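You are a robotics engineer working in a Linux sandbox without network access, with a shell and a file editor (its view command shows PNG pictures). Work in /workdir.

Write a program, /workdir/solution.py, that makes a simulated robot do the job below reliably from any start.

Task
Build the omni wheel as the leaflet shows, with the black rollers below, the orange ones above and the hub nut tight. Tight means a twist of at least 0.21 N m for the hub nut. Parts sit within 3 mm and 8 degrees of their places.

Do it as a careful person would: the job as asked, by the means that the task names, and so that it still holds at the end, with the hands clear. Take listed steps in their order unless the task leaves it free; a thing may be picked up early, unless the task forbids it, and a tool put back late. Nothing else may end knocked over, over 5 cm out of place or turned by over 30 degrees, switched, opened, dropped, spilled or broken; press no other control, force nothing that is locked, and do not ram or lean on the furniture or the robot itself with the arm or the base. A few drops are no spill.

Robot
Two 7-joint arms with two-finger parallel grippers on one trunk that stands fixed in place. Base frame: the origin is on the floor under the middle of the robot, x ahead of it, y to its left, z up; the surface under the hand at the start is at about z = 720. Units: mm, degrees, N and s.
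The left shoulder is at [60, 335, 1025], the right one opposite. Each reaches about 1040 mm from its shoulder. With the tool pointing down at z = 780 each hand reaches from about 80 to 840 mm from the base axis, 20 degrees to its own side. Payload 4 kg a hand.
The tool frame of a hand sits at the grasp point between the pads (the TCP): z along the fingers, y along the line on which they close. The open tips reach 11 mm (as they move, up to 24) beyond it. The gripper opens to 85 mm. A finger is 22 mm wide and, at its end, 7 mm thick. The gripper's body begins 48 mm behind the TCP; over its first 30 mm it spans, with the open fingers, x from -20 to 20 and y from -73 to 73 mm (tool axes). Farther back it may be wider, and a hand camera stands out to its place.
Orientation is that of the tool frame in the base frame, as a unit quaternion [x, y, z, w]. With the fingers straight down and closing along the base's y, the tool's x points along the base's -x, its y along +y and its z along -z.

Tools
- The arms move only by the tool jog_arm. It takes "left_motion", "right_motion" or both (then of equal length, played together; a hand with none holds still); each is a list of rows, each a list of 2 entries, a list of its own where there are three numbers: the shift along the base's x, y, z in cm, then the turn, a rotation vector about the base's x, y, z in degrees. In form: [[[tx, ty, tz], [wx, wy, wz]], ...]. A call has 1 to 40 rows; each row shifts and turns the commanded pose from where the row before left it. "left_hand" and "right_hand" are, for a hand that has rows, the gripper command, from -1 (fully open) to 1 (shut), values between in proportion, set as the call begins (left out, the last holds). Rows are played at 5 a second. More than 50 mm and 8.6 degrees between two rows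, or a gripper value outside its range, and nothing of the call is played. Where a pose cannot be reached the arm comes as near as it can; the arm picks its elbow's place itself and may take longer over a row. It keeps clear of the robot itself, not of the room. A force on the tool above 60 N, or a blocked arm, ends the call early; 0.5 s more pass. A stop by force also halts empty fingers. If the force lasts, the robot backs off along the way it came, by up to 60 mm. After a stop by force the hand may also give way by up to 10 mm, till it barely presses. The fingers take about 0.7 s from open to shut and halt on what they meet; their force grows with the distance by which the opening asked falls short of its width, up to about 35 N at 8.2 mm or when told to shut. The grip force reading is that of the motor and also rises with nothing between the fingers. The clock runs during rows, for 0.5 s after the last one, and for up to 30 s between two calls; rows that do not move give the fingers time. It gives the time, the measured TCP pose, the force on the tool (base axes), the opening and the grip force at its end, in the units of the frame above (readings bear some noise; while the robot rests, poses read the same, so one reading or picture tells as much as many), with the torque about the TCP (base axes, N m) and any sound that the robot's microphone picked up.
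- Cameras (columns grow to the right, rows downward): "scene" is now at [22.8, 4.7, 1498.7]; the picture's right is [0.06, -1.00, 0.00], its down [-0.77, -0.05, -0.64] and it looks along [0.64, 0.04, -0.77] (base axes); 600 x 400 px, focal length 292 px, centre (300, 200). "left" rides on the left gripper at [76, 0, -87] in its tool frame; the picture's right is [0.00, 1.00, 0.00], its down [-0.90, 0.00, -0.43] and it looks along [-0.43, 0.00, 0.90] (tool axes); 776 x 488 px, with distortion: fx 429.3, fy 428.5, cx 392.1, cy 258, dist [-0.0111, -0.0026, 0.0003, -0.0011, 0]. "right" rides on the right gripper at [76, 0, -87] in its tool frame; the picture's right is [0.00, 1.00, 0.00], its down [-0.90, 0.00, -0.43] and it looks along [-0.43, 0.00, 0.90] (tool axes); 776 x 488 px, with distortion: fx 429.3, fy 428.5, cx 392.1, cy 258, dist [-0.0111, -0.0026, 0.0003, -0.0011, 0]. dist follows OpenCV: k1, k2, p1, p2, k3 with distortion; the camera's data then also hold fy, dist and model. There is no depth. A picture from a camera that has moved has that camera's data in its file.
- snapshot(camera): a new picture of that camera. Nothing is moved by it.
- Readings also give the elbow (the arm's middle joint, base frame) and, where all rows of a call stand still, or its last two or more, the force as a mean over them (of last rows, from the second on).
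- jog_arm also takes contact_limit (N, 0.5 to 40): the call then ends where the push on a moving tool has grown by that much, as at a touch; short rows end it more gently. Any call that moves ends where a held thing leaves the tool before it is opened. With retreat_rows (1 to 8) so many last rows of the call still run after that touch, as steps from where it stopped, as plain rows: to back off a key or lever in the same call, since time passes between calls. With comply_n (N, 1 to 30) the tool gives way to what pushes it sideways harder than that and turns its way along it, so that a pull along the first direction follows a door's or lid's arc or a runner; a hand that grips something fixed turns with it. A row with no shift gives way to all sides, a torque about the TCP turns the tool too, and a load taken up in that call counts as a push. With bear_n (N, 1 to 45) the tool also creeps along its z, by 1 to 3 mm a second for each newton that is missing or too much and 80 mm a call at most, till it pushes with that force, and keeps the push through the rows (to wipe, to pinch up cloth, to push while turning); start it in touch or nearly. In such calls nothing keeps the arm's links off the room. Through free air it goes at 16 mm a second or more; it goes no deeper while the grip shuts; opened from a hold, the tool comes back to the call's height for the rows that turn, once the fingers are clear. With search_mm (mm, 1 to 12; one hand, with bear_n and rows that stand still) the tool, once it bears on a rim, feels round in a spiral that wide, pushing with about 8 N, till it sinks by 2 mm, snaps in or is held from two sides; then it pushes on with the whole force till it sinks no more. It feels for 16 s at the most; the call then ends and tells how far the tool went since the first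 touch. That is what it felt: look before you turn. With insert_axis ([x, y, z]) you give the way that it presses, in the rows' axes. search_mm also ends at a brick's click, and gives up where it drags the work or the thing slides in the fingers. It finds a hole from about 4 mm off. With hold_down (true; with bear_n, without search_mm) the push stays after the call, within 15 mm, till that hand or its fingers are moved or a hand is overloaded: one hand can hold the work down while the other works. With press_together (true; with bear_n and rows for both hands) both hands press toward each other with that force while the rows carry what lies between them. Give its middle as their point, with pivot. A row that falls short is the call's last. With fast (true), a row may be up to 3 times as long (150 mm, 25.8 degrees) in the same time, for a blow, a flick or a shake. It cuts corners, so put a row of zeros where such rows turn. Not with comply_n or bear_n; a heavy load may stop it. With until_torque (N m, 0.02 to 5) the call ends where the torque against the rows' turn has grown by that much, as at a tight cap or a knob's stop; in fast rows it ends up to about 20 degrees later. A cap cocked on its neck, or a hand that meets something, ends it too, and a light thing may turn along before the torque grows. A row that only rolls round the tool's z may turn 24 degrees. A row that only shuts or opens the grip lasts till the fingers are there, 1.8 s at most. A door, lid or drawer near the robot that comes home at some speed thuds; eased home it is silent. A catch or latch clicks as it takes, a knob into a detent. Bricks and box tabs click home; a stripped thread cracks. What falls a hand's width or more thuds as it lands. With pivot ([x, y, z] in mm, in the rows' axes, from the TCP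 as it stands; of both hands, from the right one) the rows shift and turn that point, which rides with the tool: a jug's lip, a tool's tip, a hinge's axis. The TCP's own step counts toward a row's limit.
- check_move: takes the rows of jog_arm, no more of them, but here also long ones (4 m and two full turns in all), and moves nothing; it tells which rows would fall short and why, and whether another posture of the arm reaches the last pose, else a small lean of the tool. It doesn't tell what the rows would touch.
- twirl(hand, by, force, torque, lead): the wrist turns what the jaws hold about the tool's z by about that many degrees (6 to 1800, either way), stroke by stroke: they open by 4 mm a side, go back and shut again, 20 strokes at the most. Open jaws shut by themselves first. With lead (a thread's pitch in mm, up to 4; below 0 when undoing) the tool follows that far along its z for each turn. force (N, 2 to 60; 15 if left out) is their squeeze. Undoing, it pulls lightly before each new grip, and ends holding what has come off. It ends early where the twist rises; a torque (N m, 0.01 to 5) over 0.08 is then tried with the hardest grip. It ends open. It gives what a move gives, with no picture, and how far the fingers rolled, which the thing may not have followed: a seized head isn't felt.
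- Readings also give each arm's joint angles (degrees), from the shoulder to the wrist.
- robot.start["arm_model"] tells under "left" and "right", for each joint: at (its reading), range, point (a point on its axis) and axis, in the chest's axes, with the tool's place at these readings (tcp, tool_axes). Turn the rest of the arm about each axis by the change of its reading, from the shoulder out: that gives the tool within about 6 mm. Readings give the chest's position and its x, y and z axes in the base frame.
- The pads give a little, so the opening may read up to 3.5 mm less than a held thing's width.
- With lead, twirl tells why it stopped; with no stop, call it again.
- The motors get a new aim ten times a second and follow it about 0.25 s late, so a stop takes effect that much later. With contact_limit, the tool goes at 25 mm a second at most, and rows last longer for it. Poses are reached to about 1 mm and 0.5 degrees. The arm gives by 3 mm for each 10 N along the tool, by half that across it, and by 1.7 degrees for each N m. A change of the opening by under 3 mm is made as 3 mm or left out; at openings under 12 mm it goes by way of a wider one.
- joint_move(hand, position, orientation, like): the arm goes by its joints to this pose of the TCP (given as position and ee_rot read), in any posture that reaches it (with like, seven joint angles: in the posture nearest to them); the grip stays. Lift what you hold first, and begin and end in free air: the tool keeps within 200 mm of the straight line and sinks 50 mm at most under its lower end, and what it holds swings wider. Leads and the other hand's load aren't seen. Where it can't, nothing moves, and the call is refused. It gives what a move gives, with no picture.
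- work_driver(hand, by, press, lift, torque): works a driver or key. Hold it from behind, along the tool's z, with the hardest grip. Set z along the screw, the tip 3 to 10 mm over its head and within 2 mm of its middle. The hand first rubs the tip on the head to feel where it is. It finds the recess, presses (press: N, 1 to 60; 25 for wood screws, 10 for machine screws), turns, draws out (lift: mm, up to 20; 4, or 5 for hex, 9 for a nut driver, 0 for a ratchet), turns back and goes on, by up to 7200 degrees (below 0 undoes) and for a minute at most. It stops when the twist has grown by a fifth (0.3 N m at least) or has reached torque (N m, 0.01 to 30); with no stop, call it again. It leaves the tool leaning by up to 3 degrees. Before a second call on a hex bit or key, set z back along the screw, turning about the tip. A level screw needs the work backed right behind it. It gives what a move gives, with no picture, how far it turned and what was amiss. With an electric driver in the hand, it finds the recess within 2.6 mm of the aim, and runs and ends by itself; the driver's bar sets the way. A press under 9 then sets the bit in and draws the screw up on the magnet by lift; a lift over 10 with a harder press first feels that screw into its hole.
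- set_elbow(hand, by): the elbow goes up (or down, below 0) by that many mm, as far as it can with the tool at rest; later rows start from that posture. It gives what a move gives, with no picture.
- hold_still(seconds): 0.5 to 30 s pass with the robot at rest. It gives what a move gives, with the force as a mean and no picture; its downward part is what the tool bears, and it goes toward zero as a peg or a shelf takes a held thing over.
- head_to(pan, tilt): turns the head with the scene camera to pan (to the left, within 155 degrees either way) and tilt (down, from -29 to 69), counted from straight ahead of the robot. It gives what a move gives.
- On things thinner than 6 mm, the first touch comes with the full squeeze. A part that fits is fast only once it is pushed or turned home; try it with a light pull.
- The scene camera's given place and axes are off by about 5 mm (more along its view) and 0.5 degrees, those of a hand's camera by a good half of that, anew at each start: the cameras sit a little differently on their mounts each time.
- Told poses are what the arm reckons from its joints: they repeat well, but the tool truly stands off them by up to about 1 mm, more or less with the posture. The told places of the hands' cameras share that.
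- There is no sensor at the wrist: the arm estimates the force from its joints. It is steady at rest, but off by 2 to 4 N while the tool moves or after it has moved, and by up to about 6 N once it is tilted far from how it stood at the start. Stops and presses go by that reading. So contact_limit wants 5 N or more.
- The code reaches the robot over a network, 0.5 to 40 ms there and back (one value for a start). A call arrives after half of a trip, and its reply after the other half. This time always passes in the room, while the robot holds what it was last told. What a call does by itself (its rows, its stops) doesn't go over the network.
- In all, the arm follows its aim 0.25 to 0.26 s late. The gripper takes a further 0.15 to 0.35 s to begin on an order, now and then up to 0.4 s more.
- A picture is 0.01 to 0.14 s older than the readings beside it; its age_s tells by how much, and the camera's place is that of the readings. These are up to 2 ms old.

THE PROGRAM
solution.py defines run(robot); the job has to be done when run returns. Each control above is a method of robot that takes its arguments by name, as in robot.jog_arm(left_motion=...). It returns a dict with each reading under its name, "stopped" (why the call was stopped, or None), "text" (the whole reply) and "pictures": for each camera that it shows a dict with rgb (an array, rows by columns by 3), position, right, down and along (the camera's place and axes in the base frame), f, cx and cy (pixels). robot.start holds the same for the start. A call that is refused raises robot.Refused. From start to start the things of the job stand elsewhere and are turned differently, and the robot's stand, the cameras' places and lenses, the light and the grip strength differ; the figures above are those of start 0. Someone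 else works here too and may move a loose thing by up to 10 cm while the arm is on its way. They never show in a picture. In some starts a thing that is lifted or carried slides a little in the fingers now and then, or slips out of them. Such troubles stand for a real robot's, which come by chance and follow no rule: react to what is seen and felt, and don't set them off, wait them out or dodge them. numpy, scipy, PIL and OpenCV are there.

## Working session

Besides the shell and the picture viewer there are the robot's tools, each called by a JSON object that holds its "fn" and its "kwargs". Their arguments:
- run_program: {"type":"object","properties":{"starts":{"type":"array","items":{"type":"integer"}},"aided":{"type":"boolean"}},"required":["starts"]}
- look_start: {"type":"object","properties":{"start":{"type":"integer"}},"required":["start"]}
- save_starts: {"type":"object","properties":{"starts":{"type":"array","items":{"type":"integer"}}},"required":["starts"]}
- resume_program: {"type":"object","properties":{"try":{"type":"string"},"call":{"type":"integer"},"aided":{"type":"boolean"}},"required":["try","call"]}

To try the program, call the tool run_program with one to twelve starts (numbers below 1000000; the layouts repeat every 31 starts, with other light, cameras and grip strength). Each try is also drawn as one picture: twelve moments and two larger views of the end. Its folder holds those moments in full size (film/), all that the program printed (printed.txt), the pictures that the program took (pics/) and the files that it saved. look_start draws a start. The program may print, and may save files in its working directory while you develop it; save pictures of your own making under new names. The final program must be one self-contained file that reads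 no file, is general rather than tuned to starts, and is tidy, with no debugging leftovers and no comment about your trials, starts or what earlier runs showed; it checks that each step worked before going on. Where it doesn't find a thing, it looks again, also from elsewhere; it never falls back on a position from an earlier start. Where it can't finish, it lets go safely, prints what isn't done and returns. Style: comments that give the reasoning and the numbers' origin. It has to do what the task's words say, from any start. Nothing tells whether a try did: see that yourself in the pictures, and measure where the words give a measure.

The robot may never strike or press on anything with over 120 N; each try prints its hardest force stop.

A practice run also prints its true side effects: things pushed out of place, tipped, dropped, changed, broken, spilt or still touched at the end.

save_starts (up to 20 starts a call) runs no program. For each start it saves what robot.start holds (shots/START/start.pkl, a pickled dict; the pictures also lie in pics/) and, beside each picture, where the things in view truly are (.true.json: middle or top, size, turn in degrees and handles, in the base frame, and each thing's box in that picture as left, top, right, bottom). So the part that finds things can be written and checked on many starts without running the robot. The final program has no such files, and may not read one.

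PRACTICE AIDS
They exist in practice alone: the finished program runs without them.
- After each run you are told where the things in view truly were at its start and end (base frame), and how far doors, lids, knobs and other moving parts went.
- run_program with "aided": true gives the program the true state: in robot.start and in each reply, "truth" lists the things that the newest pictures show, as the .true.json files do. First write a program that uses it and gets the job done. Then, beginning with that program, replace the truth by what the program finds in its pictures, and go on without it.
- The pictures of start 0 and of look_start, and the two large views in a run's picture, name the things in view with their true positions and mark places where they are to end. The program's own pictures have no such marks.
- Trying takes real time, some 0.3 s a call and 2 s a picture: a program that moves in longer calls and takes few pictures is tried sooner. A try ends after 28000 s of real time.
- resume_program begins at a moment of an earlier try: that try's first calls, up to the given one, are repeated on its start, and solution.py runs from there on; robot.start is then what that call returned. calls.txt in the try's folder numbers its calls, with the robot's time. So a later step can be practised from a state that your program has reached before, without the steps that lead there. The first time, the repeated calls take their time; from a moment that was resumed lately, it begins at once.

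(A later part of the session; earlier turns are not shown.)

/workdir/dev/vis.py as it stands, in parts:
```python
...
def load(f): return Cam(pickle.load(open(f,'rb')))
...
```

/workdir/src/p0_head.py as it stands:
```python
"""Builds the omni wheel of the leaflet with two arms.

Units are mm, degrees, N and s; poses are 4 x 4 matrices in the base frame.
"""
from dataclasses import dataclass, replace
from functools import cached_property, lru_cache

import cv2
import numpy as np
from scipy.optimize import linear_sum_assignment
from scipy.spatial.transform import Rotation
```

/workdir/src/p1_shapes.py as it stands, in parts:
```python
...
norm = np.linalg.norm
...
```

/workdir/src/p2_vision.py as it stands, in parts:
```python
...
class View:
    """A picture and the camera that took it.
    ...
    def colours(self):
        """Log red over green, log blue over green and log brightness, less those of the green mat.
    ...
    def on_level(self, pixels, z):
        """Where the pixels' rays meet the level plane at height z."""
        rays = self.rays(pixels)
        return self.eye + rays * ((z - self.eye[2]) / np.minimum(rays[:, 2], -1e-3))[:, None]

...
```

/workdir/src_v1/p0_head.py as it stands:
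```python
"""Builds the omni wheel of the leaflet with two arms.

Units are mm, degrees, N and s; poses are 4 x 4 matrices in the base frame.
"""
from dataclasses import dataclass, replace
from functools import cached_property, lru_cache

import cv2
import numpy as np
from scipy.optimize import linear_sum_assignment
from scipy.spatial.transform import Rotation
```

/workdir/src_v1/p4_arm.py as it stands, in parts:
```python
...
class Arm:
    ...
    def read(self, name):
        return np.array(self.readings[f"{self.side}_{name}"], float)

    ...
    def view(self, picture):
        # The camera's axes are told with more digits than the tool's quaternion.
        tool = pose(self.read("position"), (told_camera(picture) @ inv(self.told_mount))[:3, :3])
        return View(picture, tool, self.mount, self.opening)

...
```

View /workdir/start0/pics/000_scene.png

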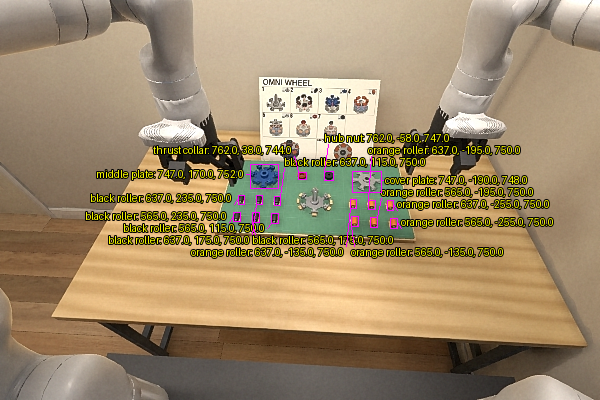

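```bash
cd /workdir && cat dev/lib.py dev/t8.py dev/m.py && ls runs runs/015* | head -120
```

```text
import pickle,glob,sys,os
exec(open('/workdir/src/p0_head.py').read()+open('/workdir/src/p1_shapes.py').read()+open('/workdir/src/p2_vision.py').read()+open('/workdir/src/p3_things.py').read())
np.set_printoptions(suppress=True,linewidth=170,precision=2)
NOM=pose((76.3,0,-86.5),np.c_[[0,1,0],[-np.cos(np.radians(25.5)),0,-np.sin(np.radians(25.5))],[-np.sin(np.radians(25.5)),0,np.cos(np.radians(25.5))]])
def loadv(fn,mount=None):
    d=pickle.load(open(fn,'rb')); t=d['tool']
    if t is not None and len(t)==2: t=pose(t[0],told_camera(d)[:3,:3]@NOM[:3,:3].T)
    if mount is None: mount=d.get('mount',NOM)
    return View(d,t,mount,d['opening'])
def six(T): return np.r_[T[:3,3],Rotation.from_matrix(T[:3,:3]).as_rotvec(degrees=True)]
def draw(v,groups,screens=(),sc=2,box=None,label=''):
    uvs=[v.project(v.visible_edges(g,list(screens))[0]) for g in groups]
    if box is None:
        a=np.vstack(uvs); box=np.r_[np.clip(a.min(0)-15,0,None),np.minimum(a.max(0)+15,[776,488])].astype(int)
    box=np.array(box); im=v.rgb[box[1]:box[3],box[0]:box[2]].astype(float); im=(255*np.clip(im/np.percentile(im,99.5),0,1)**.75).astype(np.uint8)
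    im=cv2.resize(im,None,fx=sc,fy=sc,interpolation=cv2.INTER_CUBIC)
    for uv,col in zip(uvs,[(255,0,0),(255,255,0),(0,255,255),(255,0,255)]*3):
        for p in (uv-box[:2]+.5)*sc-.5:
            if sc>=2: cv2.circle(im,(int(round(p[0])),int(round(p[1]))),1,col,-1)
            elif 0<=p[0]<im.shape[1]-1 and 0<=p[1]<im.shape[0]-1: im[int(round(p[1])),int(round(p[0]))]=col
    cv2.putText(im,label,(4,14),0,0.5,(255,255,0),1)
    return im
def save(fn,rows):
    rs=[]
    for r in rows:
        h=max(i.shape[0] for i in r); rs.append(np.hstack([np.pad(i,((0,h-i.shape[0]),(0,0),(0,0))) for i in r]))
    w=max(r.shape[1] for r in rs); cv2.imwrite(fn,np.vstack([np.pad(r,((0,0),(0,w-r.shape[1]),(0,0))) for r in rs])[:,:,::-1])
def loadp(fn):
    d=pickle.load(open(fn,'rb')); rgb=cv2.imdecode(d['png'],1)
    pic=dict(rgb=rgb,f=d['focal'][0],fy=d['focal'][1],cx=d['centre'][0]+.5,cy=d['centre'][1]+.5,dist=d['dist'])
    v=View(pic,d['tool'],inv(d['tool'])@d['frame'],d['opening']); return v,d['groups']
exec(open('/workdir/dev/lib.py').read())
import time
ims=[]
def test(files,kind,spot,screens=[],alike=[]):
    vs=[loadp('/workdir/runs/'+f)[0] for f in files]
    t=time.time(); th=locate(vs,kind,np.array(spot,float),screens,alike); print(kind.name,six(th.frame),round(th.share,2),round(time.time()-t,1))
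    ims.extend(draw(v,[th.bodies],v.fingers,sc=1.5) for v in vs)
test(['015_start2/v001_notice.pkl','015_start2/v002_notice.pkl'],THRUST_COLLAR,[740,20,740])
test(['015_start2/v001_notice.pkl','015_start2/v002_notice.pkl'],HUB_NUT,[740,-20,740])
test(['015_start2/v002_notice.pkl','015_start2/v009_pick.pkl'],COVER_PLATE,[730,-170,740])
test(['015_start2/v001_notice.pkl','015_start2/v003_pick.pkl'],BLACK_ROLLER,[620,200,740])
test(['015_start2/v004_notice.pkl','015_start2/v005_pick.pkl'],MIDDLE_PLATE,[720,220,740])
test(['012_start0/v004_seated.pkl','012_start0/v006_hover.pkl'],ORANGE_ROLLER,[642,-10,740])
save('/workdir/pics/m.png',[ims[:6],ims[6:]])
import sys,cv2,numpy as np,glob
# usage: m.py out cols scale files...
out,cols,sc=sys.argv[1],int(sys.argv[2]),float(sys.argv[3]); fs=sys.argv[4:]; box=None
if fs[0].count(',')==3: box=[int(a) for a in fs.pop(0).split(',')]
ims=[]
for f in fs:
    im=cv2.imread(f)
    if box: im=im[box[1]:box[3],box[0]:box[2]]
    im=cv2.resize(im,None,fx=sc,fy=sc,interpolation=cv2.INTER_AREA); cv2.putText(im,f.split('/')[-1][:-4],(4,im.shape[0]-6),0,.5,(0,255,255),1); ims.append(im)
h,w=max(i.shape[0] for i in ims),max(i.shape[1] for i in ims)
ims=[np.pad(i,((0,h-i.shape[0]),(0,w-i.shape[1]),(0,0))) for i in ims]
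while len(ims)%cols: ims.append(ims[0]*0)
cv2.imwrite(out,np.vstack([np.hstack(ims[i:i+cols]) for i in range(0,len(ims),cols)]))
runs:
002_start1
004_start0
005_start1
006_start5
007_start3
007_start8
008_start0
009_start0
010_start0
011_start0
012_start0
013_start0
014_start0
014_start2
014_start4
014_start6
015_start1
015_start2
016_start1

runs/015_start1:
calls.txt
film
film.png
pics
printed.txt
solution.py
state37.pkl
state60.pkl
state8.pkl
state86.pkl
state97.pkl
state99.pkl
trace.txt
v001_notice.jpg
v001_notice.pkl
v002_notice.jpg
v002_notice.pkl
v003_pick.jpg
v003_pick.pkl
v004_hover.jpg
v004_hover.pkl
v005_hover.jpg
v005_hover.pkl
v006_seated.jpg
v006_seated.pkl
v007_pick.jpg
v007_pick.pkl
v008_hover.jpg
v008_hover.pkl
v009_hover.jpg
v009_hover.pkl
v010_seated.jpg
v010_seated.pkl
v011_pick.jpg
v011_pick.pkl
v012_hover.jpg
v012_hover.pkl
v013_hover.jpg
v013_hover.pkl
v014_seated.jpg
v014_seated.pkl
v015_pick.jpg
v015_pick.pkl
v016_hover.jpg
v016_hover.pkl
v017_hover.jpg
v017_hover.pkl
v018_hover.jpg
v018_hover.pkl
v019_nut.jpg
v019_nut.pkl
v020_nut.jpg
v020_nut.pkl
v021_nut.jpg
v021_nut.pkl
v022_nut.jpg
v022_nut.pkl
v023_nut.jpg
v023_nut.pkl

runs/015_start2:
calls.txt
film
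film.png
pics
printed.txt
solution.py
state109.pkl
state111.pkl
state14.pkl
state37.pkl
state65.pkl
state8.pkl
state87.pkl
state99.pkl
trace.txt
v001_notice.jpg
v001_notice.pkl
v002_notice.jpg
v002_notice.pkl
v003_pick.jpg
v003_pick.pkl
v004_notice.jpg
v004_notice.pkl
v005_pick.jpg
v005_pick.pkl
v006_hover.jpg
v006_hover.pkl
v007_hover.jpg
v007_hover.pkl
v008_seated.jpg
v008_seated.pkl
v009_pick.jpg
v009_pick.pkl
v010_hover.jpg
v010_hover.pkl
v011_hover.jpg
v011_hover.pkl
```

View /workdir/pics/m.png

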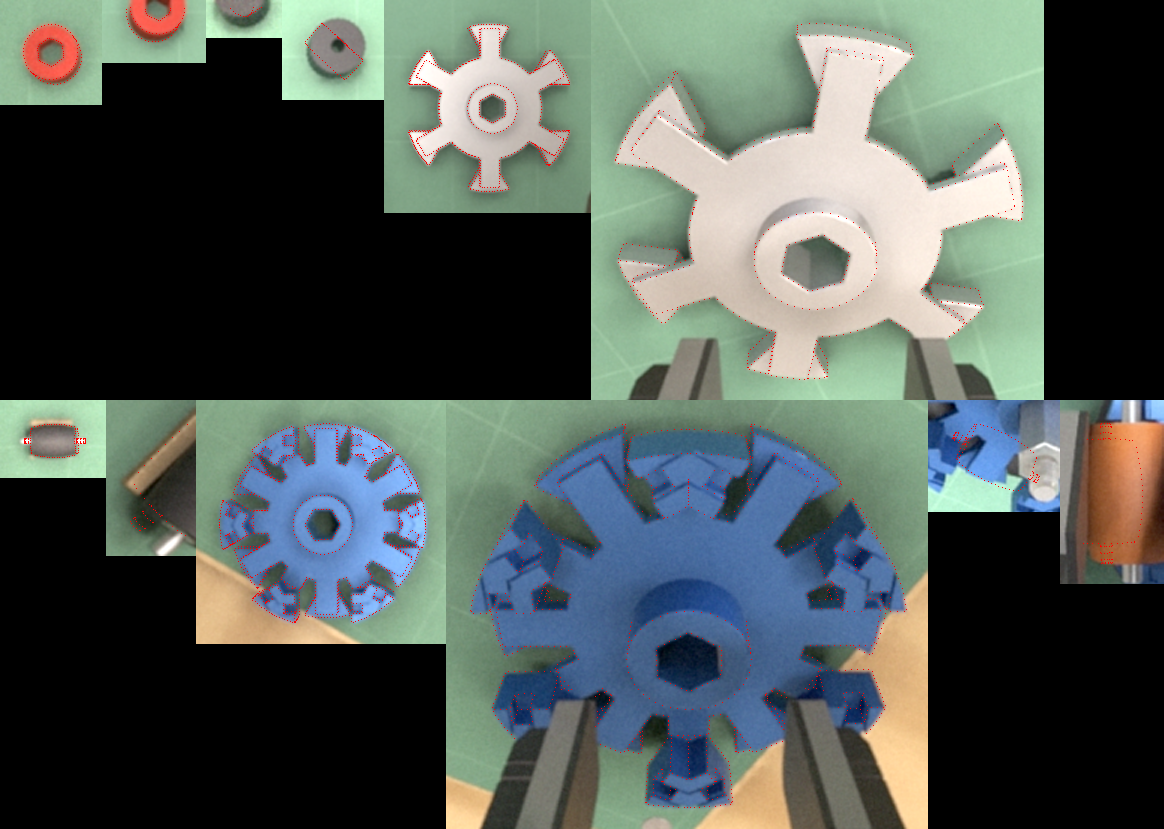

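```bash
cd /workdir && cat runs/015_start1/printed.txt | cut -c1-330 | head -70; echo; sed -n 1,200p runs/015_start1/trace.txt | cut -c1-260 | sed -n 76,118p
```

```text
[3] mount [ 0.83 -0.45 -4.66] 0.99
[6] mount [-1.74 -1.42 -3.39] 0.97
[8] wheel [592.62 -10.7  739.8   -0.48  -0.05   0.03] 0.83
[8] loose ['hub', 'ora', 'ora', 'ora', 'ora', 'ora', 'cov', 'ora', 'thr', 'bla', 'bla', 'bla', 'bla', 'bla', 'bla', 'mid']
[8] plan middle plate left 0.03 [697.19 171.28 739.54] 30 0 -8
[11] seen middle plate [697.52 170.27 739.66   0.08  -0.1    0.09] 0.83
[14] gripped -0.84 28.1 [0.2  0.33 1.02 0.01 0.05 0.12]
[16] held [ 0.01  0.03  0.15  0.12  0.04 -0.02] 0.77
[16] wheel [592.52  -9.84 739.97   0.15  -0.15   0.12] 0.8
[19] held [ 0.01  0.02  0.15  0.1   0.02 -0.03] 0.77
[19] wheel [592.61  -9.75 739.69   0.04  -0.08   0.11] 0.76
[32] entered 0.11 [ 0.05 -0.09  1.11] [ 0.15 -0.19 -4.89] [ 0.1  0.5 -0.1]
[33] lowered 0.41 [  0.55  -0.19 -46.79] [ 0.1 -0.2 -0.2]
[37] wheel [593.1   -9.84 739.42  -0.16   0.09   0.  ] 0.76
[37] seated [ 0.16  0.03  0.7   0.04 -0.13  0.07] 0.83
[37] plan cover plate right 0.03 [ 697.78 -191.5   739.71] 300 0 -8
[40] seen cover plate [ 697.92 -190.39  740.57   -0.22   -0.2     0.1 ] 0.8
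[43] gripped 0.74 28.1 [-1.01 -0.28 -0.81  0.35 -0.14  0.09]
[45] held [ 0.31 -0.28  0.15 -0.27 -0.36  0.1 ] 0.86
[45] wheel [593.55 -10.45 740.8   -0.1   -0.19   0.06] 0.79
[48] held [ 0.3  -0.29  0.15 -0.3  -0.31  0.06] 0.84
[48] wheel [593.32 -10.32 740.99   0.12  -0.06   0.06] 0.77
[55] entered -0.36 [0.16 0.02 1.54] [ 0.16  0.22 -5.36] [ 0.1 -0.5  0. ]
[56] lowered 0.44 [  0.06   0.32 -22.16] [-0.2 -1.   1. ]
[60] wheel [593.82 -10.75 740.84  -0.17  -0.13   0.07] 0.74
[60] seated [-0.08 -0.01  0.43 -0.36 -0.33 -0.04] 0.86
[60] plan thrust collar left 0.02 [712.22  39.42 739.69] 100 0 25
[63] seen thrust collar [711.9   38.74 739.01   0.02   0.01   1.31] 0.84
[66] gripped -0.02 30.8 [ 0.02 -0.11 -1.07  0.19  0.14 -0.21]
[68] held [ 0.01 -0.92  0.73 -0.01 -0.19 -0.98] 0.81
[68] wheel [592.33  -9.95 740.14  -0.07   0.22   0.09] 0.76
[71] held [ 0.15 -0.91  0.82 -0.06 -0.09  0.11] 0.79
[71] wheel [592.42  -9.8  739.96   0.08   0.18   0.04] 0.77
[81] entered -0.54 [-0.02  0.16  1.56] [-0.22  0.06 -5.54] [0.  0.2 2.3]
[82] lowered 0.96 [-0.22  0.06 -5.74] [-0.4  0.6  4.5]
[86] wheel [592.97  -9.57 740.51   0.16  -0.04   0.02] 0.85
[86] seated [-0.15  0.07  0.18 -0.23 -0.27 -1.32] 0.93
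[86] plan hub nut right 1.54 [712.7  -59.2  739.48] 300 0 0
[89] seen hub nut [713.09 -59.16 739.39  -0.02  -0.01  -0.  ] 0.79
[92] gripped -0.39 31.6 [-0.75  0.62  0.59  0.1  -0.06 -0.25]
[94] held [ 0.35 -0.56 -0.66 -0.1  -0.06  0.  ] 0.61
[94] wheel [593.74 -10.39 741.27   0.08  -0.24   0.14] 0.75
[96] held [ 0.47 -0.61 -0.79 -0.09 -0.12  0.  ] 0.72
[96] wheel [593.69 -10.42 741.3    0.15  -0.14   0.14] 0.78
[98] nut on 1.7 [ 0.49 -0.33 -4.3 ] [-2.1 -0.3  4.6]
[99] held [ 0.71 -1.11 -0.46 -0.09 -0.2   0.  ] 0.7
[99] wheel [593.87 -10.33 741.03  -0.12  -0.25   0.42] 0.78
[100] time: 227.6
left_position: [330.7, 499.6, 938.9]
left_ee_rot: [0.708, -0.706, -0.002, -0.002]
left_wrist_force: [-0.4, 0.6, -1.2]
left_mean force: [-0.38, 0.68, -1.23]
left_moment: [-0.11, -0.16, 0.12]
left_opening: 85.2
left_finger_force: 0.0
left_joint angles: [-60.0, 12.0, -32.7, 117.2, 8.4, 52.9, 112.6]
left_elbow: [97.0, 405.9, 1437.0]
right_position: [592.9, -9.7, 836.3]
right_ee_rot: [0.868, -0.496, -0.003, -0.004]
right_wrist_force: [-1.1, -0.5, 0.0]
right_mean force: [-1.06, -0.45, 0.04 [-0.61  0.97 -5.8 ]
[101] nut [-1.16  1.08 69.46 -0.02 -0.02 -0.42] 0.79
[102] time: 289.1
left_position: [330.7, 499.6, 938.9]
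left_ee_rot: [0.708, -0.706, -0.002, -0.002]
left_wrist_force: [-0.5, 0.6, -0.7]
left_mean force: [-0.51, 0.57, -0.7]
left_moment: [-0.13, -0.19, 0.07]
left_opening: 85.2
left_finger_force: 0.1

76 l jog_arm 2 {} t 137.5 [592.5  -5.1 828.9] F [-0.8  1.1  2. ] M [-0.26 -0.25  0.16] o 30.8 J [  0  55 -41  82  19  38  44] model [558 -10  37 -64] E [ 401  335 1271] 
77 l jog_arm 2 {} t 138.4 [592.3  -5.2 828.8] F [-0.7  1.1  2. ] M [-0.28 -0.25  0.15] o 30.8 J [  0  55 -41  82  19  38  44] model [558 -10  37 -64] E [ 401  335 1271] 
78 l jog_arm 2 {} t 139.3 [591.8  -6.5 828.6] F [-0.5  1.   1.2] M [-0.25 -0.14  0.11] o 30.8 J [  1  54 -40  82  19  38  43] model [558  -9  37 -63] E [ 400  330 1273] 
79 l jog_arm 2 {} t 140.3 [592.   -5.7 829. ] F [-0.5  0.   0.6] M [-0.15 -0.23  0.11] o 30.8 J [  0  55 -41  82  19  38  43] model [557 -10  37 -64] E [ 401  334 1271] 
80 l jog_arm 2 {} t 141.2 [591.9  -5.8 829. ] F [-0.5  0.1  0.6] M [-0.16 -0.2   0.09] o 30.8 J [  0  55 -41  82  19  38  43] model [557 -10  37 -64] E [ 401  334 1271] 
81 l jog_arm 10 {'contact_limit': 7} t 143.7 [591.7  -5.9 821.9] F [0.  0.2 2.3] M [-0.11 -0.23  0.17] o 30.8 J [  1  55 -41  82  19  37  43] model [556 -11  36 -65] E [ 404  333 1268] 
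82 l jog_arm 1 {'contact_limit': 7} t 144.4 [591.7  -5.9 821.7] F [-0.4  0.6  4.5] M [-0.09 -0.19  0.16] o 30.8 J [  0  55 -41  82  19  37  44] model [557 -10  36 -65] E [ 404  334 1268] 
83 l jog_arm 1 {'left_hand': 0.10352941176470598} t 145.5 [591.8  -6.4 820.5] F [ 0.   1.7 -0.3] M [-0.31 -0.15 -0.02] o 37.9 J [  1  55 -40  82  19  36  43] model [555 -10  35 -65] E [ 403  332 1268] 
84 l jog_arm 5 {} t 147.0 [592.   -6.2 851.1] F [ 0.9  2.  -2.5] M [-0.5  -0.08 -0.16] o 37.9 J [  0  53 -42  81  18  40  43] model [560  -9  39 -63] E [ 392  335 1283] 
85 l jog_arm 15 {'left_hand': -1.0} t 150.5 [580.3 -29.2 906.9] F [ 0.4  1.8 -0.2] M [-0.36 -0.09  0.02] o 85.2 J [ 31  56 -30  49  39  86  64] model [672  29  84 -68] E [ 362  155 1260] 
86 l snapshot  {'camera': 'left'} t None [580.3 -29.2 906.9] F [ 0.4  1.8 -0.2] M [-0.36 -0.09  0.02] o 85.2 J [ 31  56 -30  49  39  86  64] model [672  29  84 -68] E [ 362  155 1260] 
87 l jog_arm 22 {} t 156.0 [330.6 499.7 938.9] F [ 0.3 -0.9 -1. ] M [ 0.17 -0.12  0.1 ] o 85.2 J [-60  12 -33 117   8  53 113] model [ 387   15   54 -103] E [  97  406 1437] 
88 r jog_arm 23 {'right_hand': 0.03764705882352948} t 162.1 [713.7 -59.9 796. ] F [-0.9 -2.7  0.4] M [ 0.4  -0.08  0.02] o 40.8 J [21 72 -7 28  7 80 95] model [715 -15  82  93] E [ 435 -193 1158] 
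89 r snapshot  {'camera': 'right'} t None [713.7 -59.9 796. ] F [-0.9 -2.7  0.4] M [ 0.4  -0.08  0.02] o 40.8 J [21 72 -7 28  7 80 95] model [715 -15  82  93] E [ 435 -193 1158] 
90 r jog_arm 4 {} t 163.6 [713.7 -59.9 785.8] F [-0.8 -1.3  0.9] M [ 0.22 -0.1  -0.17] o 40.8 J [21 72 -7 29  7 79 95] model [714 -15  80  93] E [ 436 -193 1154] 
91 r jog_arm 8 {'contact_limit': 7} t 165.7 [714.  -59.5 766.1] F [-0.6 -0.6  0.5] M [ 0.09  0.04 -0.05] o 40.8 J [21 73 -7 30  7 77 96] model [712 -15  78  93] E [ 439 -193 1147] 
92 r jog_arm 1 {'right_hand': 0.9929411764705882} t 166.8 [714.  -59.5 765.9] F [-0.7 -0.5  0.5] M [ 0.06  0.04 -0.06] o 31.6 J [21 73 -7 30  7 77 96] model [712 -15  78  93] E [ 439 -192 1147] 
93 r jog_arm 11 {} t 169.6 [593.3  -9.6 849.4] F [-0.9 -1.4 -0.1] M [ 0.29 -0.29 -0.08] o 31.6 J [27 53 -9 60  8 67 85] model [640 -16  69  80] E [ 361 -183 1279] 
94 r snapshot  {'camera': 'right'} t None [593.3  -9.6 849.4] F [-0.9 -1.4 -0.1] M [ 0.29 -0.29 -0.08] o 31.6 J [27 53 -9 60  8 67 85] model [640 -16  69  80] E [ 361 -183 1279] 
95 r jog_arm 4 {} t 171.4 [593.8 -10.8 844.5] F [-0.6 -1.5  1.5] M [ 0.23 -0.24  0.03] o 31.6 J [27 53 -9 61  8 67 85] model [638 -16  68  80] E [ 362 -183 1278] 
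96 r snapshot  {'camera': 'right'} t None [593.8 -10.8 844.5] F [-0.6 -1.5  1.5] M [ 0.23 -0.24  0.03] o 31.6 J [27 53 -9 61  8 67 85] model [638 -16  68  80] E [ 362 -183 1278] 
97 r jog_arm 4 {} t 173.3 [593.6 -10.7 843.5] F [-0.8 -1.3  1.1] M [ 0.15 -0.27  0.03] o 31.6 J [27 53 -9 61  8 67 85] model [638 -16  68  80] E [ 362 -183 1277] 
98 r jog_arm 11 {'contact_limit': 5} t 176.0 [594.  -11.  837.8] F [-2.1 -0.3  4.6] M [-0.04 -0.16  0.04] o 31.6 J [27 54 -9 61  8 66 85] model [638 -16  68  80] E [ 365 -182 1274] 
99 r snapshot  {'camera': 'right'} t None [594.  -11.  837.8] F [-2.1 -0.3  4.6] M [-0.04 -0.16  0.04] o 31.6 J [27 54 -9 61  8 66 85] model [638 -16  68  80] E [ 365 -182 1274] 
100 r twirl  {'hand': 'right', 'by': 720, 'force': 15, 'torque': 0.3, 'lead': 1.25} t 227.6 [592.9  -9.7 836.3] F [-1.1 -0.5  0. ] M [ 0.09 -0.3   0.04] o 47.2 J [ 40  54  20  62 -18  66 -80] model [ 635  -16   66 -100] E [ 326 -118 1273] 
    
101 r snapshot  {'camera': 'right'} t None [592.9  -9.7 836.3] F [-1.1 -0.5  0. ] M [ 0.09 -0.3   0.04] o 47.2 J [ 40  54  20  62 -18  66 -80] model [ 635  -16   66 -100] E [ 326 -118 1273] 
102 r twirl  {'hand': 'right', 'by': 720, 'force': 15, 'torque': 0.3, 'lead': 1.25} t 289.1 [592.3  -9.9 835. ] F [-0.8 -0.4 -0.6] M [ 0.05 -0.04  0.12] o 47.2 J [ 38  53  15  64 -14  64 -81] model [ 630  -16   65 -100] E [ 329 -130 1279] 
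    
103 r snapshot  {'camera': 'right'} t None [592.3  -9.9 835. ] F [-0.8 -0.4 -0.6] M [ 0.05 -0.04  0.12] o 47.2 J [ 38  53  15  64 -14  64 -81] model [ 630  -16   65 -100] E [ 329 -130 1279] 
104 r twirl  {'hand': 'right', 'by': 720, 'force': 15, 'torque': 0.3, 'lead': 1.25} t 352.2 [592.   -9.5 834.8] F [-1.  -1.2  0.4] M [ 0.22 -0.05 -0.05] o 47.2 J [ 38  53  15  64 -14  64 -82] model [ 629  -16   64 -100] E [ 329 -131 1279] 
    
105 r snapshot  {'camera': 'right'} t None [592.   -9.5 834.8] F [-1.  -1.2  0.4] M [ 0.22 -0.05 -0.05] o 47.2 J [ 38  53  15  64 -14  64 -82] model [ 629  -16   64 -100] E [ 329 -131 1279] 
106 r twirl  {'hand': 'right', 'by': 720, 'force': 15, 'torque': 0.3, 'lead': 1.25} t 365.5 [591.8  -9.2 834.9] F [-0.2 -2.8  0.3] M [0.41 0.03 0.08] o 47.2 J [ 39  53  19  64 -18  64 -99] model [ 630  -16   65 -119] E [ 324 -121 1277] the twist at the wrist r
    
107 r snapshot  {'camera': 'right'} t None [591.8  -9.2 834.9] F [-0.2 -2.8  0.3] M [0.41 0.03 0.08] o 47.2 J [ 39  53  19  64 -18  64 -99] model [ 630  -16   65 -119] E [ 324 -121 1277] 
108 r twirl  {'hand': 'right', 'by': 720, 'force': 15, 'torque': 0.3, 'lead': 1.25} t 377.6 [592.1  -8.9 835.1] F [-2.3 -1.8 -0.2] M [ 0.18 -0.43  0.02] o 47.2 J [  40   53   21   64  -19   65 -105] model [ 630  -16   65 -126] E [ 322 -117 1276] the twist at t
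    
109 r snapshot  {'camera': 'right'} t None [592.1  -8.9 835.1] F [-2.3 -1.8 -0.2] M [ 0.18 -0.43  0.02] o 47.2 J [  40   53   21   64  -19   65 -105] model [ 630  -16   65 -126] E [ 322 -117 1276] 
```

```bash
cd /workdir && cat runs/012_start0/printed.txt | cut -c1-200 | head -80; cat dev/x3.py; cat runs/016_start1/printed.txt | cut -c1-300 | head -40
```

```text
[125] plan middle plate left 0.11 [747. 170. 740.] 30 0 -14
[127] seen middle plate [747.65 169.93 740.73  -0.07  -0.17  -0.22] 0.8
[130] gripped -0.21 28.1 [ 0.31  0.52  0.04  0.11  0.12 -0.12]
[132] held [-0.26 -0.15  0.04 -0.13 -0.22 -0.  ] 0.78
[132] wheel [642.47 -10.44 740.72   0.1   -0.17  -0.33] 0.81
[135] held [-0.27 -0.15  0.03 -0.14 -0.21 -0.  ] 0.77
[135] wheel [642.24 -10.6  740.85   0.06  -0.05  -0.3 ] 0.81
[146] entered -0.6 [0.14 0.11 1.6 ] [ 0.14  0.21 -5.6 ] [ 1.1  1.6 -0.9]
[147] lowered 0.1 [ -0.06   0.21 -47.1 ] [-0.4  1.3 -0.2]
[151] wheel [643.11 -10.3  740.29   0.1   -0.3   -0.26] 0.77
[151] seated [-0.31 -0.41  0.43 -0.08 -0.18  0.11] 0.82
[151] plan 0 left 0.13 [ 565.  -135.   749.6] 180
[153] seen orange roller [ 564.74 -135.78  750.58    0.     -0.03   -0.33] 0.75
[156] gripped -0.7 18.7 [ 0.01 -0.25  0.96  0.05  0.1   0.16]
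[158] held [-0.01 -0.32  0.6   0.    0.83  0.43] 0.75
[158] wheel [642.18 -10.06 740.34   0.03  -0.03  -0.21] 0.79
[164] lowered -0.34 [ 0.36 -0.03  8.96] [ 0.76 -0.23 -1.34] [0.3 0.4 1.2]
[168] wheel [643.02 -10.28 740.81  -0.06  -0.28  -0.28] 0.8
[168]    seated [ 0.43 -0.3   0.08  0.   -1.04 -0.01] 0.88
[168] plan 120 left 0.07 [ 637.  -135.   749.6] 180
[170] seen orange roller [ 636.74 -135.85  750.73    0.     -0.04   -0.22] 0.7
[173] gripped -0.75 18.5 [-0.48 -0.52  0.58  0.2   0.24 -0.04]
[175] held [-0.4   0.43  0.36 -0.   -0.23 -0.35] 0.73
[175] wheel [641.46 -10.79 740.72   0.05   0.08  -0.2 ] 0.76
[181] lowered -0.68 [0.24 0.04 9.22] [-0.06  0.14 -1.68] [ 1.7  1.4 -0.5]
[185] wheel [641.71 -11.53 740.7   -0.29   0.04  -0.24] 0.76
[185]    seated [-0.33  0.08  0.04 -0.    0.65  0.67] 0.72
[185]    seated [ 0.41 -0.6   0.03 -0.   -0.76 -0.27] 0.7
[185] plan 180 left 0.41 [ 565.  -195.   749.6] 180
[187] seen orange roller [ 564.73 -195.82  750.71   -0.     -0.02   -0.33] 0.69
[190] gripped -0.53 17.9 [-0.01  0.61  0.63 -0.28  0.25  0.07]
[192] held [ 0.03 -0.37  0.12  0.    0.94  0.23] 0.8
[192] wheel [642.44  -9.76 741.06   0.19  -0.25   0.03] 0.78
[194] lowered -1.07 [0.04 0.12 9.33] [ 0.44 -0.18 -2.07] [1.6 1.3 1.1]
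[198] wheel [643.13 -10.35 740.55  -0.03  -0.41  -0.31] 0.76
[198]    seated [ 0.36 -0.19  0.06 -0.   -0.71  0.01] 0.8
[198]    seated [-0.35 -0.27  0.09  0.    0.97 -0.81] 0.61
[198]    seated [-0.47 -0.47  0.05 -0.    1.34  0.26] 0.69
[198] plan 300 left 0.63 [ 637.  -195.   749.6] 180
[200] seen orange roller [ 636.93 -195.67  750.48   -0.     -0.01   -0.18] 0.73
[203] gripped -0.1 18.7 [-0.5   0.05 -0.09 -0.01  0.1  -0.19]
[205] held [ 0.5   0.3  -0.13  0.   -0.2   0.13] 0.72
[205] wheel [641.75 -10.32 740.94   0.1   -0.06  -0.2 ] 0.72
[207] lowered 0.2 [0.17 0.11 9.3 ] [ 0.27 -0.09 -0.8 ] [0.9 1.3 0.4]
[211] wheel [641.79 -10.73 741.03  -0.18   0.04  -0.34] 0.75
[211]    seated [-0.59  0.05  0.06  0.    1.14  1.08] 0.75
[211]    seated [ 0.48 -0.64  0.04  0.   -0.97  0.12] 0.79
[211]    seated [ 0.48 -0.22  0.09 -0.   -1.01 -1.21] 0.73
[211]    seated [-0.45  0.13  0.08  0.    0.96 -0.3 ] 0.9
[211] plan 60 left 1.75 [ 565.  -255.   749.6] 180
[213] seen orange roller [ 564.94 -255.73  750.92   -0.     -0.01   -0.37] 0.71
[216] gripped -0.24 17.9 [-0.06  0.31 -0.59  0.14 -0.01 -0.09]
[218] held [ 0.05 -0.04  0.33  0.   -0.39  0.63] 0.78
[218] wheel [641.86  -9.92 740.9    0.34  -0.13  -0.34] 0.79
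[226] lowered 0.08 [-0.21  0.11  9.58] [ 0.29 -0.29 -0.92] [ 0.2  2.2 -1. ]
[230] wheel [641.64 -11.01 740.94  -0.22   0.11  -0.54] 0.77
[230]    seated [-0.78 -0.03  0.06 -0.    1.87  0.96] 0.76
[230]    seated [ 0.34 -0.62  0.09 -0.   -1.04 -0.57] 0.77
[230]    seated [ 0.57 -0.22  0.1   0.   -1.25 -0.47] 0.79
[230]    seated [-0.44 -0.17  0.11 -0.    0.94 -0.5 ] 0.95
[230]    seated [-0.76  0.15  0.1  -0.    1.54  0.08] 0.77
[230] plan 240 right 1.49 [ 637.  -255.   749.6] 180
[233] seen orange roller [ 636.69 -255.03  750.39   -0.     -0.      0.06] 0.72
[236] gripped -0.01 18.7 [ 0.25 -0.23  0.3   0.14 -0.01 -0.14]
[238] held [ 0.03 -0.05  0.39 -0.    0.58  0.62] 0.7
[238] wheel [641.41  -9.76 739.97  -0.02  -0.08  -0.3 ] 0.72
[240] lowered -0.77 [0.03 0.06 9.63] [ 0.13 -0.04 -1.77] [ 0.  -1.4  1.9]
[244] wheel [641.74  -9.66 740.46   0.19  -0.03  -0.28] 0.71
[244]    seated [ 0.54 -0.3   0.1   0.   -0.45  0.71] 0.69
[244]    seated [-0.14 -0.55  0.08  0.    0.44 -0.38] 0.8
[244]    seated [-0.44  0.09  0.04 -0.    0.01  0.18] 0.67
[244]    seated [ 0.22  0.16  0.08 -0.   -0.6  -0.14] 0.67
[244]    seated [ 0.04 -0.24  0.05 -0.   -1.07  0.1 ] 0.82
[244]    seated [ 0.    0.05  0.03 -0.    1.   -0.35] 0.78
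[244] plan cover plate right 0.1 [ 747. -190.  740.] 340 -240 -14
[246] seen cover plate [ 746.99 -189.69  740.06   -0.06   -0.09    0.12] 0.88
[249] gripped -0.74 27.6 [-0.17  0.77 -0.02 -0.07 -0.34 -0.02]
[252] held [ 0.85 -0.28 -0.19 -1.83 -5.89  0.22] 0.3
[252] wheel [641.5   -9.68 740.2   -0.23   0.15  -0.23] 0.73
[255] held [ 0.8  -0.29 -0.75 -1.43 -4.82 -0.01] 0.32
def run(robot):
    def yaw():
        r = robot.snapshot(camera="right")
        return [t for t in r["truth"] if "nut" in str(t.get("name"))]
    print(yaw())
    def y():
        t = yaw()[0]; return {k: v for k, v in t.items() if k not in ("name", "size", "box")}
    def hand(r): return round(azimuth(Rotation.from_quat(r["right_ee_rot"]).as_matrix()[:, 0]), 1)
    for tq in (0.12, 0.21, 0.3, 0.4, 0.5, 0.7, 0.9, 1.3):
        r = robot.twirl(hand="right", by=120, force=15, torque=tq, lead=1.25)
        print(tq, r["stopped"], hand(r), r["right_moment"], {k: v for k, v in r.items() if not k.startswith(("left", "right", "pict", "text", "truth", "chest", "head"))}, y(), flush=True)
        if tq == 0.12: print(r["text"][-600:])
        if tq == 0.3:
            r = robot.jog_arm(right_motion=[STILL] * 3, right_hand=1.0); print("  shut", hand(r), r["right_moment"], r["right_finger_force"])
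            for i in range(6):
                r = robot.jog_arm(right_motion=[row([0, 0, 0], [0, 0, -1.0]), STILL, STILL]); print("  step", hand(r), r["right_moment"], y())
            r = robot.jog_arm(right_motion=[STILL] * 3, right_hand=0.0); print("  open", hand(r), r["right_moment"], y())
[{'name': 'hub nut', 'centre': [592.0, -10.0, 812.0], 'size': [32.0, 32.0, 14.0], 'yaw': -91.0, 'tilt': 0, 'foot_top_z': [805.0, 819.0]}]
0.12 the twist at the wrist rose to the torque asked for -64.6 [0.08, -0.24, -0.02] {'stopped': 'the twist at the wrist rose to the torque asked for', 'time': 364.6, 'fingers rolled': 2.0, 'strokes': 2} {'centre': [592.0, -10.0, 812.0], 'yaw': -98.0, 'tilt': 0, 'foot_top_z': [805.0, 819.0]}
12.7]
left_elbow: [97.0, 406.1, 1436.9]
right_position: [591.8, -9.6, 834.9]
right_ee_rot: [0.845, -0.534, 0.0, -0.009]
right_wrist_force: [-1.8, -0.7, -1.4]
right_mean force: [-1.88, -0.68, -1.52]
right_moment: [0.08, -0.24, -0.02]
right_opening: 47.2
right_finger_force: 0.1
right_joint angles: [38.1, 52.7, 16.0, 64.0, -14.6, 64.2, -86.6]
right_elbow: [328.2, -126.9, 1277.8]
chest position: [-0.0, -0.0, 1024.8]
chest axes: [[1.0, 0.0, 0.0], [0.0, 1.0, 0.0], [0.0, 0.0, 1.0]]
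head pan, tilt: [16.8, 50.1]
fingers rolled: 2.0
strokes: 2
stopped: the twist at the wrist rose to the torque asked for
0.21 the twist at the wrist rose to the torque asked for -72.9 [0.14, -0.15, 0.03] {'stopped': 'the twist at the wrist rose to the torque asked for', 'time': 376.8, 'fingers rolled': 2.0, 'strokes': 2} {'centre': [592.0, -10.0, 812.0], 'yaw': -105.0, 'tilt': 0, 'foot_top_z': [805.0, 819.0]}
0.3 the twist at the wrist rose to the torque asked for -82.5 [0.19, -0.1, 0.09] {'stopped': 'the twist at the wrist rose to the torque asked for', 'time': 389.4, 'fingers rolled': 2.0, 'strokes': 2} {'centre': [592.0, -10.0, 812.0], 'yaw': -113.0, 'tilt': 0, 'foot_top_z': [805.0, 819.0]}
  shut -82.5 [0.2, -0.06, 0.07] 36.8
  step -83.3 [0.19, -0.09, 0.16] {'centre': [591.0, -10.0, 812.0], 'yaw': -114.0, 'tilt': 0, 'foot_top_z': [805.0, 819.0]}
  step -84.0 [0.04, -0.12, 0.36] {'centre': [592.0, -10.0, 812.0], 'yaw': -115.0, 'tilt': 0, 'foot_top_z': [805.0, 819.0]}
  step -85.2 [-0.02, -0.08, 0.47] {'centre': [592.0, -10.0, 812.0], 'yaw': -115.0, 'tilt': 0, 'foot_top_z': [805.0, 819.0]}
  step -85.9 [0.0, -0.11, 0.5] {'centre': [592.0, -10.0, 812.0], 'yaw': -115.0, 'tilt': 0, 'foot_top_z': [805.0, 819.0]}
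  step -86.8 [0.04, 0.0, 0.36] {'centre': [592.0, -10.0, 812.0], 'yaw': -116.0, 'tilt': 0, 'foot_top_z': [805.0, 819.0]}
  step -87.9 [0.04, -0.01, 0.38] {'centre': [592.0, -10.0, 812.0], 'yaw': -116.0, 'tilt': 0, 'foot_top_z': [805.0, 819.0]}
  open -88.4 [0.04, 0.0, 0.05] {'centre': [592.0, -10.0, 812.0], 'yaw': -116.0, 'tilt': 0, 'foot_top_z': [805.0, 819.0]}
0.4 the twist at the wrist rose to the torque asked for -108.8 [-0.04, 0.18, 0.07] {'stopped': 'the twist at the wrist rose to the torque asked for', 'time': 412.4, 'fingers rolled': 18.0, 'strokes': 2} {'centre': [592.0, -10.0, 812.0], 'yaw': -115.0, 'tilt': 0, 'foot_top_z': [805.0, 819.0]}
0.5 None -108.5 [-0.04, 0.08, 0.1] {'stopped': None, 'time': 431.0, 'fingers rolled': 120.0, 'strokes': 2} {'centre': [592.0, -10.0, 812.0], 'yaw': -118.0, 'tilt': 0, 'foot_top_z': [805.0, 819.0]}
0.7 None -108.1 [-0.07, -0.02, -0.07] {'stopped': None, 'time': 449.1, 'fingers rolled': 120.0, 'strokes': 2} {'centre': [592.0, -10.0, 812.0], 'yaw': -119.0, 'tilt': 0, 'foot_top_z': [805.0, 819.0]}
0.9 None -108.0 [0.25, -0.33, 0.02] {'stopped': None, 'time': 465.7, 'fingers rolled': 120.0, 'strokes': 2} {'centre': [592.0, -10.0, 812.0], 'yaw': -119.0, 'tilt': 0, 'foot_top_z': [805.0, 819.0]}
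1.3 None -107.8 [0.08, -0.01, 0.0] {'stopped': None, 'time': 482.6, 'fingers rolled': 120.0, 'strokes': 2} {'centre': [592.0, -10.0, 812.0], 'yaw': -120.0, 'tilt': 0, 'foot_top_z': [805.0, 819.0]}
```

```bash
cd /workdir && python3 - <<'E'
import json,glob
exec(open('dev/lib.py').read())
d=json.load(open(glob.glob('shots/0/pics/*scene.true.json')[0])); 
for t in (d if isinstance(d,list) else d.get('things',d)): print({k:v for k,v in t.items() if k!='box'})
for s in range(20):
    st=pickle.load(open(f'shots/{s}/start.pkl','rb')); view=View(st['pictures']['scene'])
    green = (norm(view.colours[..., :2], axis=2) < 0.15).astype(np.uint8)
    outlines = cv2.findContours(cv2.morphologyEx(green, cv2.MORPH_OPEN, np.ones((3, 3))),cv2.RETR_EXTERNAL, cv2.CHAIN_APPROX_SIMPLE)[0]
    points = view.on_level(max(outlines, key=cv2.contourArea), 740)[:, :2].astype(np.float32)
    r=cv2.minAreaRect(points); d=json.load(open(glob.glob(f'shots/{s}/pics/*scene.true.json')[0])); d=d if isinstance(d,list) else d['things']
    n=[t for t in d if 'nut' in t['name']]
    print(s,np.round(r[0]),np.round(r[1]),round(r[2]), n[0]['centre'] if n else None, st['chest position'])
E
```

```text
{'name': 'black roller', 'centre': [565.0, 115.0, 750.0], 'size': [19.0, 36.0, 19.0], 'yaw': -90.0, 'tilt': 0, 'foot_top_z': [740.0, 759.0]}
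{'name': 'black roller', 'centre': [565.0, 175.0, 750.0], 'size': [19.0, 36.0, 19.0], 'yaw': -90.0, 'tilt': 0, 'foot_top_z': [740.0, 759.0]}
{'name': 'black roller', 'centre': [565.0, 235.0, 750.0], 'size': [19.0, 36.0, 19.0], 'yaw': -90.0, 'tilt': 0, 'foot_top_z': [740.0, 759.0]}
{'name': 'black roller', 'centre': [637.0, 115.0, 750.0], 'size': [19.0, 36.0, 19.0], 'yaw': -90.0, 'tilt': 0, 'foot_top_z': [740.0, 759.0]}
{'name': 'black roller', 'centre': [637.0, 175.0, 750.0], 'size': [19.0, 36.0, 19.0], 'yaw': -90.0, 'tilt': 0, 'foot_top_z': [740.0, 759.0]}
{'name': 'black roller', 'centre': [637.0, 235.0, 750.0], 'size': [19.0, 36.0, 19.0], 'yaw': -90.0, 'tilt': 0, 'foot_top_z': [740.0, 759.0]}
{'name': 'orange roller', 'centre': [565.0, -135.0, 750.0], 'size': [19.0, 36.0, 19.0], 'yaw': -90.0, 'tilt': 0, 'foot_top_z': [740.0, 759.0]}
{'name': 'orange roller', 'centre': [565.0, -195.0, 750.0], 'size': [19.0, 36.0, 19.0], 'yaw': -90.0, 'tilt': 0, 'foot_top_z': [740.0, 759.0]}
{'name': 'orange roller', 'centre': [565.0, -255.0, 750.0], 'size': [19.0, 36.0, 19.0], 'yaw': -90.0, 'tilt': 0, 'foot_top_z': [740.0, 759.0]}
{'name': 'orange roller', 'centre': [637.0, -135.0, 750.0], 'size': [19.0, 36.0, 19.0], 'yaw': -90.0, 'tilt': 0, 'foot_top_z': [740.0, 759.0]}
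{'name': 'orange roller', 'centre': [637.0, -195.0, 750.0], 'size': [19.0, 36.0, 19.0], 'yaw': -90.0, 'tilt': 0, 'foot_top_z': [740.0, 759.0]}
{'name': 'orange roller', 'centre': [637.0, -255.0, 750.0], 'size': [19.0, 36.0, 19.0], 'yaw': -90.0, 'tilt': 0, 'foot_top_z': [740.0, 759.0]}
{'name': 'middle plate', 'centre': [747.0, 170.0, 752.0], 'size': [97.0, 97.0, 25.0], 'yaw': -90.0, 'tilt': 0, 'foot_top_z': [740.0, 765.0]}
{'name': 'cover plate', 'centre': [747.0, -190.0, 748.0], 'size': [97.0, 93.0, 16.0], 'yaw': -90.0, 'tilt': 0, 'foot_top_z': [740.0, 756.0]}
{'name': 'thrust collar', 'centre': [762.0, 38.0, 744.0], 'size': [32.0, 32.0, 9.0], 'yaw': -90.0, 'tilt': 0, 'foot_top_z': [740.0, 749.0]}
{'name': 'hub nut', 'centre': [762.0, -58.0, 747.0], 'size': [32.0, 32.0, 14.0], 'yaw': -90.0, 'tilt': 0, 'foot_top_z': [740.0, 754.0]}
0 [676.  -7.] [315. 609.] 1 [762.0, -58.0, 747.0] [0.2, 0.2, 1025.0]
1 [641.  -7.] [608. 325.] 90 [712.0, -58.0, 747.0] [-0.0, -0.0, 1024.8]
2 [670.  -3.] [310. 602.] 0 [762.0, -58.0, 747.0] [-0.1, 0.1, 1024.8]
3 [662.  36.] [604. 313.] 90 [762.0, -8.0, 747.0] [0.1, 0.1, 1024.9]
4 [672.  87.] [309. 596.] 0 [762.0, 42.0, 747.0] [0.0, 0.1, 1024.7]
5 [626. -16.] [602. 314.] 89 [712.0, -58.0, 747.0] [0.1, 0.1, 1024.7]
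6 [682.  30.] [606. 319.] 90 [762.0, -8.0, 747.0] [0.1, 0.0, 1024.8]
7 [ 689. -106.] [316. 607.] 0 [762.0, -158.0, 747.0] [0.0, 0.1, 1024.8]
8 [675. -11.] [608. 316.] 90 [762.0, -58.0, 747.0] [0.2, 0.1, 1024.8]
9 [676.  87.] [605. 312.] 90 [762.0, 42.0, 747.0] [-0.0, -0.1, 1024.8]
10 [682. -51.] [317. 614.] 1 [762.0, -108.0, 747.0] [-0.0, -0.2, 1024.6]
11 [637. -64.] [323. 617.] 0 [712.0, -108.0, 747.0] [0.1, 0.0, 1025.0]
12 [680. -66.] [608. 316.] 90 [762.0, -108.0, 747.0] [-0.1, 0.2, 1024.7]
13 [689. -10.] [605. 314.] 90 [762.0, -58.0, 747.0] [0.0, 0.0, 1024.8]
14 [689.  84.] [321. 608.] 0 [762.0, 42.0, 747.0] [0.0, -0.0, 1025.0]
15 [ 620. -111.] [603. 313.] 90 [712.0, -158.0, 747.0] [0.0, -0.1, 1024.9]
16 [ 691. -109.] [316. 603.] 0 [762.0, -158.0, 747.0] [-0.0, -0.0, 1024.8]
17 [670.  -7.] [600. 317.] 90 [762.0, -58.0, 747.0] [-0.1, -0.1, 1024.9]
18 [691.  96.] [319. 613.] 0 [762.0, 42.0, 747.0] [-0.1, 0.1, 1024.9]
19 [670. -54.] [609. 314.] 90 [762.0, -108.0, 747.0] [0.0, 0.0, 1024.8]
```

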